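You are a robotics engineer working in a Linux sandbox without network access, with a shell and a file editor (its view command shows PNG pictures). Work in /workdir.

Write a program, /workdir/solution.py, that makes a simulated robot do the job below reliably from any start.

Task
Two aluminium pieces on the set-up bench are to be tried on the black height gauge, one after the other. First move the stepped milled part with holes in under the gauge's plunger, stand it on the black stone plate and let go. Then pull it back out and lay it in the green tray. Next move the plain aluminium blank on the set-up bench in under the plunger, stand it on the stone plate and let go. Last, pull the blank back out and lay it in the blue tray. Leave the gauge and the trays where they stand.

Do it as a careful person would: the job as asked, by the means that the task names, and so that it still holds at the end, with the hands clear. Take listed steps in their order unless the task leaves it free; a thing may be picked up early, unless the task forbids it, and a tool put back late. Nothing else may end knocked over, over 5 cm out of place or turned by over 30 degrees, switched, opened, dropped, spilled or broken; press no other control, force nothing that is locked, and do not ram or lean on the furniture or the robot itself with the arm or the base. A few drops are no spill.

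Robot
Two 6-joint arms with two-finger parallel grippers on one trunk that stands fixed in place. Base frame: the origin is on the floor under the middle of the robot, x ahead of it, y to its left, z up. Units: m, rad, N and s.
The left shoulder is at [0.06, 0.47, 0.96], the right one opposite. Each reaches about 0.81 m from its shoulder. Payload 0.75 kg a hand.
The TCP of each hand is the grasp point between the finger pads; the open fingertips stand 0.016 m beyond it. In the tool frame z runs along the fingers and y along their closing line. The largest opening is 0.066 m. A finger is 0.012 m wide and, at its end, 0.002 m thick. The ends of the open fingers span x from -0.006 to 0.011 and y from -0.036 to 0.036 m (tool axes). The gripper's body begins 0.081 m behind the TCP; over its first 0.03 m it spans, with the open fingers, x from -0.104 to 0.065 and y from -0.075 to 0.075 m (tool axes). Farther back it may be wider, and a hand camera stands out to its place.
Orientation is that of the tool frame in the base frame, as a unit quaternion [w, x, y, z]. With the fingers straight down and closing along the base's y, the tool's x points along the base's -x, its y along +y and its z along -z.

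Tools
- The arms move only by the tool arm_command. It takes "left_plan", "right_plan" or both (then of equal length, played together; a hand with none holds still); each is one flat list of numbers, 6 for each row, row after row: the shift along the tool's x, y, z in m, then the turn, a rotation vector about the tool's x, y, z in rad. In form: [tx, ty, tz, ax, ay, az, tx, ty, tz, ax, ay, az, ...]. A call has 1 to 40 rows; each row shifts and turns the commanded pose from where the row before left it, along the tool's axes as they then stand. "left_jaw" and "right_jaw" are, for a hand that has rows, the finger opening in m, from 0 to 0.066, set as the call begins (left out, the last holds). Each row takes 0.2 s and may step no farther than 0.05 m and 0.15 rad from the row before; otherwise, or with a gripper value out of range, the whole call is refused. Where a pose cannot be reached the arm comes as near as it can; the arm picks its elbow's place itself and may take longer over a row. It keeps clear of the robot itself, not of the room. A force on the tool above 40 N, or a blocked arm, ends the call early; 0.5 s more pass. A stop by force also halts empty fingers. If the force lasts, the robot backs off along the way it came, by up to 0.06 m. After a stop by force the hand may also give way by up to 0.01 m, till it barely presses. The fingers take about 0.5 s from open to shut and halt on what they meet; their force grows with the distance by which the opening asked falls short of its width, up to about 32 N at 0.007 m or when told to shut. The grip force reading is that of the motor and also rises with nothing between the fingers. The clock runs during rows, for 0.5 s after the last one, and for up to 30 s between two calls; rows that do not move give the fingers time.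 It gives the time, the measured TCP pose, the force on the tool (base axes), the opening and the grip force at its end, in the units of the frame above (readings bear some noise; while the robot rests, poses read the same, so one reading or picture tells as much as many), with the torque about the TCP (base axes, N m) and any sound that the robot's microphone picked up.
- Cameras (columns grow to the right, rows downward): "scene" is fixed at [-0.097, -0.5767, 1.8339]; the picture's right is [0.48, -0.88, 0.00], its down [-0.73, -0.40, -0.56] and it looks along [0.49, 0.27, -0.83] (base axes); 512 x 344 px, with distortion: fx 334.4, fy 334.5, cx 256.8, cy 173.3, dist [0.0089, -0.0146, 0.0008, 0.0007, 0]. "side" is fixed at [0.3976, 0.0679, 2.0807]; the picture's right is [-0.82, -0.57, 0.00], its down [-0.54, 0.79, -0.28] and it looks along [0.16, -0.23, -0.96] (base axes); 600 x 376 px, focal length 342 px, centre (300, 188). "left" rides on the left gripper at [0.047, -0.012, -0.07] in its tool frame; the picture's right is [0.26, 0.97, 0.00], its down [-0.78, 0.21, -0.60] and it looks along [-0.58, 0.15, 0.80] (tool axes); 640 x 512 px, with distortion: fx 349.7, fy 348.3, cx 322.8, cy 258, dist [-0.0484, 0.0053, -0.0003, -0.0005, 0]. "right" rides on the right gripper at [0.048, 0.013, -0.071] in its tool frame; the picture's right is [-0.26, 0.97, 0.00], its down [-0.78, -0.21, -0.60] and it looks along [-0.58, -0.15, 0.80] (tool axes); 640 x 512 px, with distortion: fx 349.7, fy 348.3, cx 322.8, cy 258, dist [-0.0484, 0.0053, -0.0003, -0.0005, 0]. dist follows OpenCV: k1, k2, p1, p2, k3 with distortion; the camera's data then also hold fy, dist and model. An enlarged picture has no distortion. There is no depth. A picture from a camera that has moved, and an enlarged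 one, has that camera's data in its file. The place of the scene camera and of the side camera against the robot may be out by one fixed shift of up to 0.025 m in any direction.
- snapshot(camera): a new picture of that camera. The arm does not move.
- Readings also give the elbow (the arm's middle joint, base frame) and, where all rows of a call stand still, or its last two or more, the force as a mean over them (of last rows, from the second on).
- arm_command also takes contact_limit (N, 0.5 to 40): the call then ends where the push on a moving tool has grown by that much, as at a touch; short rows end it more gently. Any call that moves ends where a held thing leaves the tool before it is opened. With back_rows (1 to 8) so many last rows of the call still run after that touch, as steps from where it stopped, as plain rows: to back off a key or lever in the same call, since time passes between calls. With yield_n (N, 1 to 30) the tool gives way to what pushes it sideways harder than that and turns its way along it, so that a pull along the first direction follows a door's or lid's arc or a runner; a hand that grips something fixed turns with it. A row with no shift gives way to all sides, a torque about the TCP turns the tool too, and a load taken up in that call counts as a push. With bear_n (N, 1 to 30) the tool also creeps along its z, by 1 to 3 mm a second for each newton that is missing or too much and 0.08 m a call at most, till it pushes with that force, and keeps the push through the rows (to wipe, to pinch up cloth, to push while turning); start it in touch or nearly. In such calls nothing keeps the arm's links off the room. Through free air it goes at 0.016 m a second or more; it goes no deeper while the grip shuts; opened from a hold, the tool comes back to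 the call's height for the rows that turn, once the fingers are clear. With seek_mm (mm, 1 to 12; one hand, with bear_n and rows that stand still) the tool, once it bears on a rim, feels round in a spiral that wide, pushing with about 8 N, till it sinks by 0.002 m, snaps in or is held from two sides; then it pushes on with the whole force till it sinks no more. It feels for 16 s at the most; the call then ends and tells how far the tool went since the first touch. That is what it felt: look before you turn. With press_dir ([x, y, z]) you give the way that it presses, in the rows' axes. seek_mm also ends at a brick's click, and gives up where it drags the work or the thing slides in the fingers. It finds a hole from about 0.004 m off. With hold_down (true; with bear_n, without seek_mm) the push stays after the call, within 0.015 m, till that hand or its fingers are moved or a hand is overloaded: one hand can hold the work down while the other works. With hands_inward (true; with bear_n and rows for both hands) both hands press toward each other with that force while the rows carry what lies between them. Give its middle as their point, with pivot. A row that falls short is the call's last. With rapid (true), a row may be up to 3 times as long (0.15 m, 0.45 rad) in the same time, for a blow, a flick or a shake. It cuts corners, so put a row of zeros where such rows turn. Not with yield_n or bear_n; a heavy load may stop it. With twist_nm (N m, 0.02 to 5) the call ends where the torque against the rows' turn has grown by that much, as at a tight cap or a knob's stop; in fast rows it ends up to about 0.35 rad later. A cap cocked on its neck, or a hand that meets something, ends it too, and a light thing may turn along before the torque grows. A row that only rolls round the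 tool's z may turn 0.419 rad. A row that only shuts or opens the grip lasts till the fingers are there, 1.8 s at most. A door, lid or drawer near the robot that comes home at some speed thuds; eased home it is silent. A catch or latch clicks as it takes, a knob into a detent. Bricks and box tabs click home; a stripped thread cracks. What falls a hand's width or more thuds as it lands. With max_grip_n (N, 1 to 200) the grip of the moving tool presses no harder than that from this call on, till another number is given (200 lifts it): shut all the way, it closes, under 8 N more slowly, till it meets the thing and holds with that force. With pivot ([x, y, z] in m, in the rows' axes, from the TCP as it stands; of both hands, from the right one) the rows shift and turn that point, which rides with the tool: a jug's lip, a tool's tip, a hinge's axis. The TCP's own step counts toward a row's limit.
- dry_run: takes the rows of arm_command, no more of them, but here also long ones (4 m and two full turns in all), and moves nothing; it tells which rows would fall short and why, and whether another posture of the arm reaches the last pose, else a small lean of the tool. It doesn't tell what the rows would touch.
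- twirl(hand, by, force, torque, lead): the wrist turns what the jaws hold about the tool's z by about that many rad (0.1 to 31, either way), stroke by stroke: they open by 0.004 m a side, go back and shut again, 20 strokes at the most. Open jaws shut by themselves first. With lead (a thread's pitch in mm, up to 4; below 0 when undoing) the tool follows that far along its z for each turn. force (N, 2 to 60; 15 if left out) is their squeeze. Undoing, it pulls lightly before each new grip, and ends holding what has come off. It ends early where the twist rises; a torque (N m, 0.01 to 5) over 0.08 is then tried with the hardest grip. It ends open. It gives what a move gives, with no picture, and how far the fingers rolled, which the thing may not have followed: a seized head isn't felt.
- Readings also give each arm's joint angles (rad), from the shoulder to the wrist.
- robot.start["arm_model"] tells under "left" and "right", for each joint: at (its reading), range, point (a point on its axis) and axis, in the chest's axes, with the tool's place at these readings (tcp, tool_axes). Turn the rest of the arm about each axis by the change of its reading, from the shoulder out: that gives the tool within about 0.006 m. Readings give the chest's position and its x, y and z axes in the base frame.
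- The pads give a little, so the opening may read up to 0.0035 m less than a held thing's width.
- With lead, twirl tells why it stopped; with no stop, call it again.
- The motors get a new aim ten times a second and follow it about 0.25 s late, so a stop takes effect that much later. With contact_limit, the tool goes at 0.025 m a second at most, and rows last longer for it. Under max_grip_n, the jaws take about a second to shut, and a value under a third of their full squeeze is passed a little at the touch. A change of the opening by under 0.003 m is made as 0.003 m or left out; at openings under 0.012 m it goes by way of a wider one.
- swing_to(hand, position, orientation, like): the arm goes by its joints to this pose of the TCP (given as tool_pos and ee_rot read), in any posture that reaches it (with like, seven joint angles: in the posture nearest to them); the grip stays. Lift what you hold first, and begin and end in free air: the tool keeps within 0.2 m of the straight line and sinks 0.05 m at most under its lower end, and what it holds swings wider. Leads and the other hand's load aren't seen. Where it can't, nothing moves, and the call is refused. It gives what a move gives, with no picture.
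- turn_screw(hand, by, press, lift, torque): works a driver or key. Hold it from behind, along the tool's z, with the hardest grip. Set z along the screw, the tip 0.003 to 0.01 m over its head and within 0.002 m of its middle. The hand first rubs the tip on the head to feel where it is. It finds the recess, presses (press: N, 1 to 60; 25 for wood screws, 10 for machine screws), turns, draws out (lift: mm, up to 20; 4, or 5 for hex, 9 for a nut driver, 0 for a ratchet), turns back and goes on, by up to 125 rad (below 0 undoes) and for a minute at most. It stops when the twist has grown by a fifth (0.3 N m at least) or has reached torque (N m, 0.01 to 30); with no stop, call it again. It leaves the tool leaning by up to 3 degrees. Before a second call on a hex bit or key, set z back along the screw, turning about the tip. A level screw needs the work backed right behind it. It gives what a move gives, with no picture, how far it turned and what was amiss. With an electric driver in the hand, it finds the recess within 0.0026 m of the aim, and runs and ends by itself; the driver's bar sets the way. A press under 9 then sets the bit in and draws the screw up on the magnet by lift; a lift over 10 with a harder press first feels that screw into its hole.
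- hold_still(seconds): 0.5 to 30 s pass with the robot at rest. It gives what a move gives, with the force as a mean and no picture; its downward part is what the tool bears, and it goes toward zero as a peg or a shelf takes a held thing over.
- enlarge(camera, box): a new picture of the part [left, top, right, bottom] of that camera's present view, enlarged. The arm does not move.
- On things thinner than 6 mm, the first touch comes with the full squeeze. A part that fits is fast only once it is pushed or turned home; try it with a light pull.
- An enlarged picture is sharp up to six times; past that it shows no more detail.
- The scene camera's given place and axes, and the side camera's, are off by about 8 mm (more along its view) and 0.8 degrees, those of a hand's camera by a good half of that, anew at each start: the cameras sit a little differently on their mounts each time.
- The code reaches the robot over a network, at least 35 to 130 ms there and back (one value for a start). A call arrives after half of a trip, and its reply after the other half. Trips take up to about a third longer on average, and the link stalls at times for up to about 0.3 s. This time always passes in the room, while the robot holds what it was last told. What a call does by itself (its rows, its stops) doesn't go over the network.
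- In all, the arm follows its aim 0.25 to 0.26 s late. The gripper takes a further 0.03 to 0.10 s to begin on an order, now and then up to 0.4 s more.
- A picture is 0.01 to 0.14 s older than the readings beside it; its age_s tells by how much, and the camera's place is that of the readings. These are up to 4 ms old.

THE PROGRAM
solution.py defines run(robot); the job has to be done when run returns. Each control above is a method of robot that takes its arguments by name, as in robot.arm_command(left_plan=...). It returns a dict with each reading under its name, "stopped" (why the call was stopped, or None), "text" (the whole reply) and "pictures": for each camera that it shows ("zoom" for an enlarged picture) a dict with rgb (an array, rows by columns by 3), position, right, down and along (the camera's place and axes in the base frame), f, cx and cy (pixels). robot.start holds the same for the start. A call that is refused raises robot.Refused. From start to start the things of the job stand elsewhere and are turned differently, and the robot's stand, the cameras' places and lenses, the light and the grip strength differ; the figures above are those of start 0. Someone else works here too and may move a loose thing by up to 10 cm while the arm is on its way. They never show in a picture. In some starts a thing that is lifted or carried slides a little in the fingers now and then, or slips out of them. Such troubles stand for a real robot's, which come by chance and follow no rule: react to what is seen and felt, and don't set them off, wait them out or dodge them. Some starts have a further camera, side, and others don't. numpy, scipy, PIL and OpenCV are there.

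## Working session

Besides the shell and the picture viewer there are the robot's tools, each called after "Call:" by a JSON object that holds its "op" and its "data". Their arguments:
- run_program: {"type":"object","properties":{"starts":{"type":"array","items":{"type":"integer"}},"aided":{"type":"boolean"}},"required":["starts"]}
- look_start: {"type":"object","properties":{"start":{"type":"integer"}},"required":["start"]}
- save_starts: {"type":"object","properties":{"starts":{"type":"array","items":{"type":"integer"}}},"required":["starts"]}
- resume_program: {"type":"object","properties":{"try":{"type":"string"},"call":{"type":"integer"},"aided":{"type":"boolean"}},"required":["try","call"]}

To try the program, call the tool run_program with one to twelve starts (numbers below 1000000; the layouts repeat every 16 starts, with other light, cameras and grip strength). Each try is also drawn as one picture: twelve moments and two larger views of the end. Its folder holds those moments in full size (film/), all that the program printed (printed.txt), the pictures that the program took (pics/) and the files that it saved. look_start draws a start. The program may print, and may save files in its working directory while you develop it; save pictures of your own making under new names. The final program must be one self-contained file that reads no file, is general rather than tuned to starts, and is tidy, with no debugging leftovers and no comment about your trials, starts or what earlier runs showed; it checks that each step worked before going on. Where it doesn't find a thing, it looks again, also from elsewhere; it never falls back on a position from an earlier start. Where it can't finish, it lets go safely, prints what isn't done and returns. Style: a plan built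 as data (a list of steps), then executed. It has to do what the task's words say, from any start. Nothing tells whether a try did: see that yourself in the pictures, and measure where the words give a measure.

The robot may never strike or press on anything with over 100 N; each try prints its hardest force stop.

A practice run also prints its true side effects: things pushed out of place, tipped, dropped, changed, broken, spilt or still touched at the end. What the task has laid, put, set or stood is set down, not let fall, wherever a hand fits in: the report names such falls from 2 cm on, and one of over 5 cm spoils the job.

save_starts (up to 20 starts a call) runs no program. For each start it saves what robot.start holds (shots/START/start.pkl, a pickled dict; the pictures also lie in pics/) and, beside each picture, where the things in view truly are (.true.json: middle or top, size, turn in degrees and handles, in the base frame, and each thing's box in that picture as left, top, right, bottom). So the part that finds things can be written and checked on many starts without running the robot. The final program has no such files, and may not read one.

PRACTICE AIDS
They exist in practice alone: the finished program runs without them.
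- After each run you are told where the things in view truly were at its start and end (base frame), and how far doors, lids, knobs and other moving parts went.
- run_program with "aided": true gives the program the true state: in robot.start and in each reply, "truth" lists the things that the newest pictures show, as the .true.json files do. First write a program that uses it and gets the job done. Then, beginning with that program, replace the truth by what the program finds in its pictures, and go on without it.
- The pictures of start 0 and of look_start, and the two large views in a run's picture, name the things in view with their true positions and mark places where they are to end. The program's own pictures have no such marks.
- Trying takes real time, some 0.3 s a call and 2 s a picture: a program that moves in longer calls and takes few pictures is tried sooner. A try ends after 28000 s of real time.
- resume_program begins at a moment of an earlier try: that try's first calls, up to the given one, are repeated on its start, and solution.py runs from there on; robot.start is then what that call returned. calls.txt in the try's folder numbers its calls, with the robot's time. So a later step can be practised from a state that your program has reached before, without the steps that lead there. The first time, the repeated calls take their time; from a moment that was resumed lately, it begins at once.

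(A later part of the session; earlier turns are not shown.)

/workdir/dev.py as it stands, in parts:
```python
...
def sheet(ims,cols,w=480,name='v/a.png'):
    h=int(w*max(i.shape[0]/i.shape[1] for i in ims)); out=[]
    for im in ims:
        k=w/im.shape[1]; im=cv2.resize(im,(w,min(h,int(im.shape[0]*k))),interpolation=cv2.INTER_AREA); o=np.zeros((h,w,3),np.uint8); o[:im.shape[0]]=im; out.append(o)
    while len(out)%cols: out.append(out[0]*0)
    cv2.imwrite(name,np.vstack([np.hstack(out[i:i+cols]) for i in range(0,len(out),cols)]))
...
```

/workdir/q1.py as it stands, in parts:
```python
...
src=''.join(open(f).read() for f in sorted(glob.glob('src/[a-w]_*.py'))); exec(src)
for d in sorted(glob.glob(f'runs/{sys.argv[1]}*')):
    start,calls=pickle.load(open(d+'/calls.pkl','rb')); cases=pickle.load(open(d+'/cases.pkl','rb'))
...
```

```bash
cd /workdir && sed -n 1,400p src/g_job.py
```

```text
# --------------------------------------------------------------------------
# The job
# --------------------------------------------------------------------------

PLATE_YAWS = span(-67.5, 105, 7.5) * DEGREE
OFF_CENTRE = 0.017  # how far the middle of a piece may be from the plunger that tries it
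TIPPING_COST = 15.0  # tipping a piece in under the plunger is for where the left hand cannot lift that
FETCHING_COST = 10.0  # lifting the plunger high is for a piece that has got behind it
NUDGING_COST = 30.0  # dragging or pushing a piece is for where no good grip reaches it
TILES = np.column_stack(combinations(WORK_MIDDLE[0], span(-0.8, 0.6, 0.2), BENCH))  # spots that a search looks at


class Job:
    """The steps of the job. Each says whether a look has shown it to be done."""

    def __init__(self, robot):
        self.gauge = Gauge()
        self.trays = blue, green = Tray("blue tray", 2), Tray("green tray", 1)
        self.things = {thing.name: thing for thing in (blue, self.gauge, green, milled_part(), blank())}
        self.map = Map(list(self.things.values()))
        self.cameras = [FixedCamera(robot, name, self.map) for name in ("scene", "side")
                        if name in robot.start["pictures"]]
        self.arms = self.right, self.left = [Arm(robot, side, self.map) for side in ("right", "left")]
        self.acquainted = set()
        self.rise = 0.0  # how high the left hand holds the plunger

    # Steps

    def get_ready(self):
        """Swing each arm ahead by its waist alone, which takes it out of any doorway, and bring it to rest."""
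        for arm in self.arms:
            for joints in (arm.joints * (0, 1, 1, 1, 1, 1), resting(arm)):
                arm.follow(joints[None], 0.04, learn=False)
            arm.anchor()
        return True

    def survey(self):
        pictures = {}
        for thing in self.things.values():
            if thing.pose is None:
                self.find(thing, pictures)
        return True

    def stand_on_plate(self, piece, tray):
        """Stand the piece before the plunger, turned so that it can be slid in and pulled out again."""
        self.get_bearings(self.right)
        goals = self.plunger_goals(piece, tray)
        starts = self.gauge.pose @ upright((-0.05, -0.042, PLATE_TOP), PLATE_YAWS)
        costs = np.minimum([self.helped_slide(piece, start, goals, LOW_RISE).cost for start in starts], 60.0)
        if costs.min() > TIPPING_COST:
            costs = np.minimum(costs, [self.tipped_entry(piece, start, goals).cost for start in starts])
        self.carry(piece, lambda: self.plate_goals(piece, self.right, costs))
        return self.stands_on(piece, self.gauge)

    def slide_under(self, piece, tray):
        """Slide the piece in while the left hand holds the plunger up; where that cannot be done, tip it in.

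        If it ends far off centre, it is slid once more, with the plunger riding on it.
        """
        def entry():
            goals = self.plunger_goals(piece, tray)
            helped = self.helped_slide(piece, piece.pose, goals, LOW_RISE)
            return best_of([helped, self.tipped_entry(piece, piece.pose, goals)])

        def centring():
            if not self.bears_plunger(piece):
                return Motion()
            goals, costs = self.plunger_goals(piece, tray)
            central = self.gauge.offset(goals[:, 0]) < OFF_CENTRE / 2
            motion = self.best_motion(piece, piece.pose, (goals[central], costs[central]), SLIDE)
            return motion if motion.cost < 25 else Motion()

        arm = self.right
        if not (self.is_under_plunger(piece) or centring().arm):
            if not (self.stands_on(piece, self.gauge) and entry().cost < 45 or self.stand_on_plate(piece, tray)):
                return False
            arm = self.move(piece, entry).arm or arm
        self.look_at(arm, piece)
        if (self.gauge.offset(piece.pose) > OFF_CENTRE or not self.is_under_plunger(piece)) and centring().arm:
            self.look_at(self.move(piece, centring).arm or arm, piece)
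        return self.is_under_plunger(piece)

    def pull_out(self, piece, tray):
        """Slide the piece out, if possible toward the arm that is to carry it on."""
        def plan():
            for user in (carrier, self.other(carrier)):
                goals = self.unblocked(piece, *self.plate_goals(piece, user))
                motion = self.best_motion(piece, piece.pose, goals, SLIDE)
                if motion.cost < 25:
                    return motion
            return best_of(self.detours(piece))

        arm = carrier = self.carrier(tray)
        if not self.is_clear_of_plunger(piece):
            arm = self.move(piece, plan).arm or arm
        self.look_at(arm, piece)
        return self.is_clear_of_plunger(piece)

    def lay(self, piece, tray):
        """Carry the piece to the tray; from where no one arm can do that, by way of the plate."""
        if not (self.is_clear_of_plunger(piece) or self.pull_out(piece, tray)):
            return False
        self.look_at(self.carrier(tray), tray, 0.22)
        direct = self.best_motion(piece, piece.pose, self.tray_goals(piece, tray))
        if direct.arm is None and not self.stands_on(piece, self.gauge):
            self.carry(piece, lambda: self.plate_goals(piece, self.carrier(tray)))
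        self.carry(piece, lambda: self.tray_goals(piece, tray))
        self.look_at(self.carrier(tray), tray, 0.22)
        return self.stands_on(piece, tray)

    def stand_clear(self):
        for arm in self.arms:
            self.rest(arm)
        return True

    # Where the pieces are, and where they may go

    @staticmethod
    def stands_on(piece, stand):
        if isinstance(stand, Tray):
            return stand.margin(apply(piece.pose, piece.points)).min() > 0.0
        return stand.margin(piece.place) > 0.004

    def bears_plunger(self, piece):
        return piece.gap_to(self.gauge.place, piece.pose) < 0.0

    def is_under_plunger(self, piece):
        return piece.gap_to(self.gauge.place, piece.pose) < -0.005

    def is_clear_of_plunger(self, piece):
        return piece.gap_to(self.gauge.place, piece.pose) > 0.008

    def nearest_arm(self, body):
        return min(self.arms, key=lambda arm: arm.distance(body.place))

    def other(self, arm):
        return self.left if arm is self.right else self.right

    def carrier(self, tray):
        """The arm that takes a piece from the gauge to the tray."""
        return self.nearest_arm(tray if self.left.distance(self.gauge.place) < 0.8 else self.gauge)

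    def plunger_goals(self, piece, tray):
        """Poses of the piece under the plunger, best if central and if it is easy to pull out again."""
        yaw, short = combinations(span(-60, 85, 5) * DEGREE, span(0.0, piece.length / 2 - 0.012, 0.006))
        goals = self.gauge.pose @ upright(UP * PLATE_TOP - short[:, None] * level(yaw), yaw)
        pulls = [holds(self.carrier(tray), piece, goal, SLIDE, [self.gauge])[1].min(initial=np.inf) for goal in goals]
        return least(goals[:, None], pulls + (short / 0.01) ** 2, len(goals))

    def plate_goals(self, piece, arm, yaw_costs=np.zeros(len(PLATE_YAWS))):
        """Poses on the plate that are clear of the plunger, toward the arm's side."""
        x, y, turns = combinations(span(-0.06, -0.02, 0.008), span(-0.05, 0.06, 0.008), range(len(PLATE_YAWS)))
        goals = self.gauge.pose @ upright(np.c_[x, y, np.full(len(x), PLATE_TOP)], PLATE_YAWS[turns])
        places = goals[:, :3, 3]
        beyond = arm.distance(places) - min(arm.distance(self.gauge.place) - 0.06, 0.71)
        costs = (np.maximum(0.028 - self.gauge.margin(places), 0) / 0.009) ** 2 + (beyond / 0.02) ** 2
        return free_goals(piece, goals, costs + yaw_costs[turns], self.map.placed(but=piece))

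    def tray_goals(self, piece, tray):
        x, y, yaws = combinations(span(-0.075, 0.075, 0.025), span(-0.066, 0.066, 0.022), span(0, 165, 15) * DEGREE)
        goals = tray.pose @ upright(np.c_[x, y, np.full(len(x), TRAY_FLOOR)], yaws)
        return free_goals(piece, goals, (x ** 2 + y ** 2) / 0.05 ** 2, self.map.placed(but=piece))

    def handy_goals(self, piece, arm, turns):
        """Poses close to the piece's, on its level, that point better at the arm or are at an easier distance."""
        def awkwardness(poses):
            swing = wrapped(bearing(poses[..., 0]) - bearing(poses[..., :3, 3] - arm.chain.shoulder), np.pi)
            return (swing / 0.44) ** 2 + ((arm.distance(poses[..., :3, 3]) - 0.63 + 0.04 * np.abs(swing)) / 0.04) ** 2

        x, y, yaws = combinations(span(-0.08, 0.08, 0.02), span(-0.08, 0.08, 0.02), turns)
        goals = piece.pose @ upright(np.c_[x, y, np.zeros(len(x))], yaws)
        costs = awkwardness(goals) + (x ** 2 + y ** 2) / 0.08 ** 2
        return self.nearby_goals(piece, goals, np.where(costs < awkwardness(piece.pose) - 0.3, costs, np.inf))

    def nearby_goals(self, piece, goals, costs):
        """Those of the goals on the piece's level where it stands firmly and to which it can slide."""
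        places = goals[:, :3, 3]
        usable = self.map.is_level(places, 0.018) & (self.map.floor(places) == self.map.floor(piece.place))
        goals = free_goals(piece, goals, np.where(usable, costs, np.inf), self.map.placed(but=piece))
        return self.unblocked(piece, *goals)

    def unblocked(self, piece, routes, costs):
        """Those of the goals that the piece can get to without meeting a plunger that hangs beside it."""
        if self.bears_plunger(piece) or len(routes) == 0:
            return routes, costs
        changes = difference(routes[:, 0], piece.pose)
        changes[:, 5] = wrapped(changes[:, 5], np.pi)
        gaps = [piece.gap_to(self.gauge.place, nudged(piece.pose, share * changes)) for share in span(0.0, 1.0, 0.05)]
        room = np.min(gaps, axis=0) - min(gaps[0][0] - 0.004, 0.004)
        return least(routes, costs + cramp(room, 0.008), len(routes))

    def righting_goals(self, piece):
        """Poses in the nearest tray, tipped on an edge: best those from which the piece comes to stand."""
        tray = min(self.trays, key=lambda tray: np.linalg.norm(tray.place - piece.place))
        angles = np.outer((1, -1), (0, 15, 30, 42, 90, 105, 138, 150, 165, 180)).ravel() * DEGREE
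        attitudes = frame(np.vstack([turn(AHEAD, angles), turn(LEFT, angles)])) @ frame(position=-piece.middle)
        attitudes = shifted(attitudes, -np.outer(apply(attitudes, piece.points)[..., 2].min(1), UP))
        x, y, yaws = combinations((-0.045, 0.0, 0.045), (-0.04, 0.04), span(0, 165, 15) * DEGREE)
        spots = tray.pose @ upright(np.c_[x, y, np.full(len(x), TRAY_FLOOR)], yaws)
        goals = (spots[:, None] @ attitudes).reshape(-1, 4, 4)
        goals = np.concatenate([goals, goals @ upright(np.zeros(3), np.pi)])
        leans = piece.lean(goals) / DEGREE
        others = [body for body in self.map.placed(but=piece) if body is not tray]
        costs = np.where(leans < 45, (leans / 20) ** 2, 40 + leans / 5)
        return goals, costs + cramp(clearance(piece.points, shifted(goals, UP * 0.03), others), 0.03)

    def helped_slide(self, piece, pose, goals, rise, manner=SLIDE):
        """The right hand's best Motion on the plate while the left hand holds the plunger up by rise."""
        hold = self.left.pose if self.left.held else plunger_hold(self.left, self.gauge, rise)
        if hold is None or self.gauge.margin(pose[:3, 3]) < 0.0:
            return Motion()
        obstacles = [self.gauge.lifted(rise) if body is self.gauge else body for body in self.map.placed(but=piece)]
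        obstacles.append(hand_body("left", KNOB_WIDTH, hold))
        motion = plan_motion(self.right, piece, pose, *goals, manner, obstacles)
        return motion._replace(rise=rise) if motion.arm else motion

    def tipped_entry(self, piece, pose, goals):
        """The best Motion in under the plunger for one hand alone."""
        routes, costs = tipping_routes(piece, pose, *goals, self.gauge)
        others = self.map.placed(but=piece)
        return plan_motion(self.nearest_arm(self.gauge), piece, pose, routes, costs + TIPPING_COST, SLIDE, others)

    def best_motion(self, piece, pose, goals, manner=LIFT):
        """The best Motion of either arm from pose to one of the goals. A lifted piece has to have a free way."""
        others = self.map.placed(but=piece)
        motions = [plan_motion(arm, piece, pose, *goals, manner, others) for arm in self.arms]
        for motion in sorted(motions, key=lambda motion: motion.cost):
            if motion.manner != LIFT or carrying_way(motion.arm, piece, squared(motion.hold), pose @ motion.hold,
                                                     motion.way[-1], others) is not None:
                return motion
        return Motion()

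    def can_slide(self, piece):
        """Whether the piece is in no tray, which would go along."""
        return not any(self.stands_on(piece, tray) for tray in self.trays)

    def regrips(self, piece):
        """Motions in which a hand grips a piece and makes it handier for one arm or the other."""
        motions = [self.recall(piece, SLIDE)]
        for user in (arm for arm in self.arms if arm.distance(piece.place) < 0.92):
            goals = self.handy_goals(piece, user, span(-90, 75, 15) * DEGREE)
            motions.append(self.best_motion(piece, piece.pose, goals))
            if self.can_slide(piece):
                motions.append(self.best_motion(piece, piece.pose, goals, SLIDE))
        return [motion for motion in motions if motion.arm]

    def recall(self, piece, manner):
        """The Motion that brings a piece back to the front of the plate while the plunger is held high."""
        goals, costs = self.plate_goals(piece, self.right)
        return self.helped_slide(piece, piece.pose, (goals, costs + FETCHING_COST), HIGH_RISE, manner)

    def fetches(self, piece):
        """Motions that slide a piece toward the robot, the farther the better, by whatever hold is to be had."""
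        x, y, yaws = combinations(span(-0.06, -0.01, 0.01), span(-0.04, 0.04, 0.01), span(-30, 30, 15) * DEGREE)
        goals = upright(piece.place + np.c_[x, y, np.zeros(len(x))], piece.yaw + yaws)
        goals = self.nearby_goals(piece, goals, (x + 0.06) / 0.003 + (y / 0.03) ** 2 + (yaws / 0.4) ** 2)
        motions = self.recall(piece, FETCH), self.best_motion(piece, piece.pose, goals, FETCH)
        return [motion for motion in motions if motion.cost < 60]

    def nudges(self, piece):
        """The best Motion of shut fingers to draw a piece nearer, and to push it round to where it can be gripped.

        A push is the better, the less it matters if the piece falls short or goes wide.
        """
        def grip_cost(pose):
            return min(holds(arm, piece, pose, SLIDE, others)[1].min(initial=NUDGING_COST) for arm in self.arms)

        def leads_on(motion):
            with piece.supposed_at(motion.goal):
                return self.regrips(piece)

        others, options = self.map.placed(but=piece), []
        drag = best_of(plan_drag(arm, piece, *self.handy_goals(piece, user, 0.0), others)
                       for arm in self.arms for user in self.arms)
        for push in (push for arm in self.arms for push in pushes(arm, piece, others)):
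            if len(self.nearby_goals(piece, push.goal[None], 0.0)[0]) and grip_cost(push.goal) < NUDGING_COST:
                outcomes = push.goal, partway(piece.pose, push.goal, 0.7), shifted(push.goal, AHEAD * 0.007)
                away = max(push.goal[0, 3] - piece.place[0], 0.0) / 0.002
                options.append(push._replace(cost=push.cost + away + np.mean([grip_cost(end) for end in outcomes])))
        push = next(filter(leads_on, sorted(options, key=lambda push: push.cost)[:20]), Motion())
        return [motion._replace(cost=motion.cost + NUDGING_COST) for motion in (drag, push) if motion.arm]

    def detours(self, piece):
        """Motions that make a piece handier, with a grip if there is a good one."""
        motions = self.regrips(piece)
        if best_of(motions).cost > NUDGING_COST and self.can_slide(piece):
            motions += self.fetches(piece)
        if best_of(motions).cost > NUDGING_COST and self.can_slide(piece):
            motions += self.nudges(piece)
        return motions

    # Looking

    def fixed_fits(self, body, tiles, pictures):
        """Seek the body on each tile with the fixed cameras; what looks like it is judged in a picture of its own."""
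        for camera in self.cameras:
            for tile in tiles:
                key = camera, tile[1]
                if key not in pictures:
                    pictures[key] = camera.enlarged(tile, 0.2)
                fit = pictures[key] and self.map.search(camera.view(pictures[key]), body, tile, 0.14)
                if fit and merit(fit, body) > SEEN:
                    picture = camera.enlarged(apply(fit.placed[body], body.middle), max(body.radius + 0.04, 0.15))
                    yield picture and self.map.search(camera.view(picture), body, fit.placed[body][:3, 3], 0.03)

    def hand_fits(self, body, tiles):
        """Seek the body on each tile with the hand that is nearer to it."""
        for tile in tiles:
            arm = min(self.arms, key=lambda arm: arm.distance(tile))
            joints = viewpoint(arm, tile, 0.25 + body.radius, self.obstacles(arm))
            if joints is not None:
                self.travel(arm, joints)
                yield self.map.search(arm.view(), body, tile, 0.16)

    def find(self, body, pictures=None):
        """Search the whole bench for a body, with the fixed cameras and, where they leave doubt, with the hands."""
        def tiles():
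            guesses = [best.placed[body]] if best else [body.pose, *self.map.placed().values()]
            near = next((pose[:3, 3] for pose in guesses if pose is not None), TILES.mean(0))
            return sorted(TILES, key=lambda tile: np.linalg.norm(tile - near))

        def weigh(fits, enough):
            nonlocal best, score
            for fit in filter(None, fits):
                if merit(fit, body) > score:
                    best, score = fit, merit(fit, body)
                if score > enough:
                    return

        self.stand_clear()
        self.map.misses[body] += [] if body.pose is None else [body.place]
        best, score = None, SEEN + 0.04
        weigh(self.fixed_fits(body, tiles(), {} if pictures is None else pictures), max(body.sure, CERTAIN))
        if score < SURE:
            weigh(self.hand_fits(body, tiles()), SURE)
        if best is None:
            self.map.misses[body].clear()
            raise Setback(f"the {body.name} is not to be found")
        self.map.adopt(best, body)
        if isinstance(body, Piece):
            self.map.loosen(body, body.doubt(0.015, 0.1))

    def find_fallen(self, piece):
        """Find a piece that may lie any way up near its place, by what all the cameras show of it together.

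        A tray near by is looked at first, since the fall may have shifted it.
        """
        for tray in self.trays:
            if tray.margin(piece.place) > -0.12:
                self.map.loosen(tray, tray.doubt(0.02, 0.1), keep=1.0)
                self.look_at(self.nearest_arm(tray), tray, 0.22)
        self.stand_clear()
        pictures = {camera: camera.enlarged(piece.place, 0.14) for camera in self.cameras}
        looks = [self.map.look(camera.view(picture), piece) for camera, picture in pictures.items() if picture]
        arm = self.nearest_arm(piece)
        for arm, distance in ((self.other(arm), 0.22), (arm, 0.22), (arm, 0.15)):
            joints = viewpoint(arm, piece.place + UP * 0.02, distance, self.obstacles(arm))
            if joints is not None:
                self.get_bearings(arm)
                self.travel(arm, joints)
                looks.append(self.map.look(self.hand_view(arm), piece))
        if not (looks and self.map.search_fallen(looks, piece, 0.1)):
            self.find(piece)
        piece.fallen = False

    def hand_view(self, arm):
        view = arm.view()
        view.screens = {hand: hand.pose for hand in self.busy_hands(arm)}
        return view

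    def glance(self, arm):
        """Where a hand has brought a piece near the gauge, let the gauge show where that hand is."""
        if self.gauge.margin(arm.pose[:3, 3]) > -0.04:
            fit = self.map.fit(self.hand_view(arm), {self.gauge: self.gauge.pose})
            if fit.overall - fit.strain > SURE:
                self.map.learn(fit)

    def look_at(self, arm, body, distance=0.14):
        """Have the arm's camera see a body: close up, then from farther off, then where a search finds it."""
        self.get_bearings(arm)
        if isinstance(body, Piece):
            self.map.loosen(body, body.doubt(0.004, 0.03), keep=1.0)
        for attempt in range(6):
            if attempt in (2, 4):
                self.hold_plunger(0.0)  # a search takes both hands
                (self.find_fallen if attempt == 2 and isinstance(body, Piece) else self.find)(body)
                if body.is_tilted:
                    raise Setback(f"the {body.name} has fallen over")
            point = body.place + UP * (PLUNGER_TIP if body is self.gauge else 0.02)
            joints = viewpoint(arm, point, distance + 0.07 * (attempt % 2), self.obstacles(arm))
            if joints is None:
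                raise Setback(f"the {body.name} is out of the {arm.side} hand's sight")
            self.travel(arm, joints)
            if self.map.sight(self.hand_view(arm), body, 0.12):
                return
        raise Setback(f"the {body.name} is not where it seemed to be")

    def get_bearings(self, arm):
```

```bash
cd /workdir && cat > sheet.py <<'E'
# sheet.py RUN out : all hand pictures of a run, small
import cv2,sys,glob,numpy as np
d=f'runs/{sys.argv[1]}'; w=190; h=152; cols=10; ims=[]
for f in sorted(glob.glob(d+'/pics/*.png')):
    n=f.split('/')[-1][:-4]
    if n.startswith('000') or not ('left' in n or 'right' in n): continue
    im=cv2.imread(f)[::-1,::-1]; im=cv2.resize(im,(w,h),interpolation=cv2.INTER_AREA); cv2.putText(im,n[:5],(2,12),0,.45,(0,255,255),1); ims.append(im)
while len(ims)%cols: ims.append(ims[0]*0)
cv2.imwrite(sys.argv[2],np.vstack([np.hstack(ims[i:i+cols]) for i in range(0,len(ims),cols)]))
E
for s in 196 198 202 203 205; do python3 sheet.py 060_start$s v/s$s.png; done
```

```text
(no output)
```

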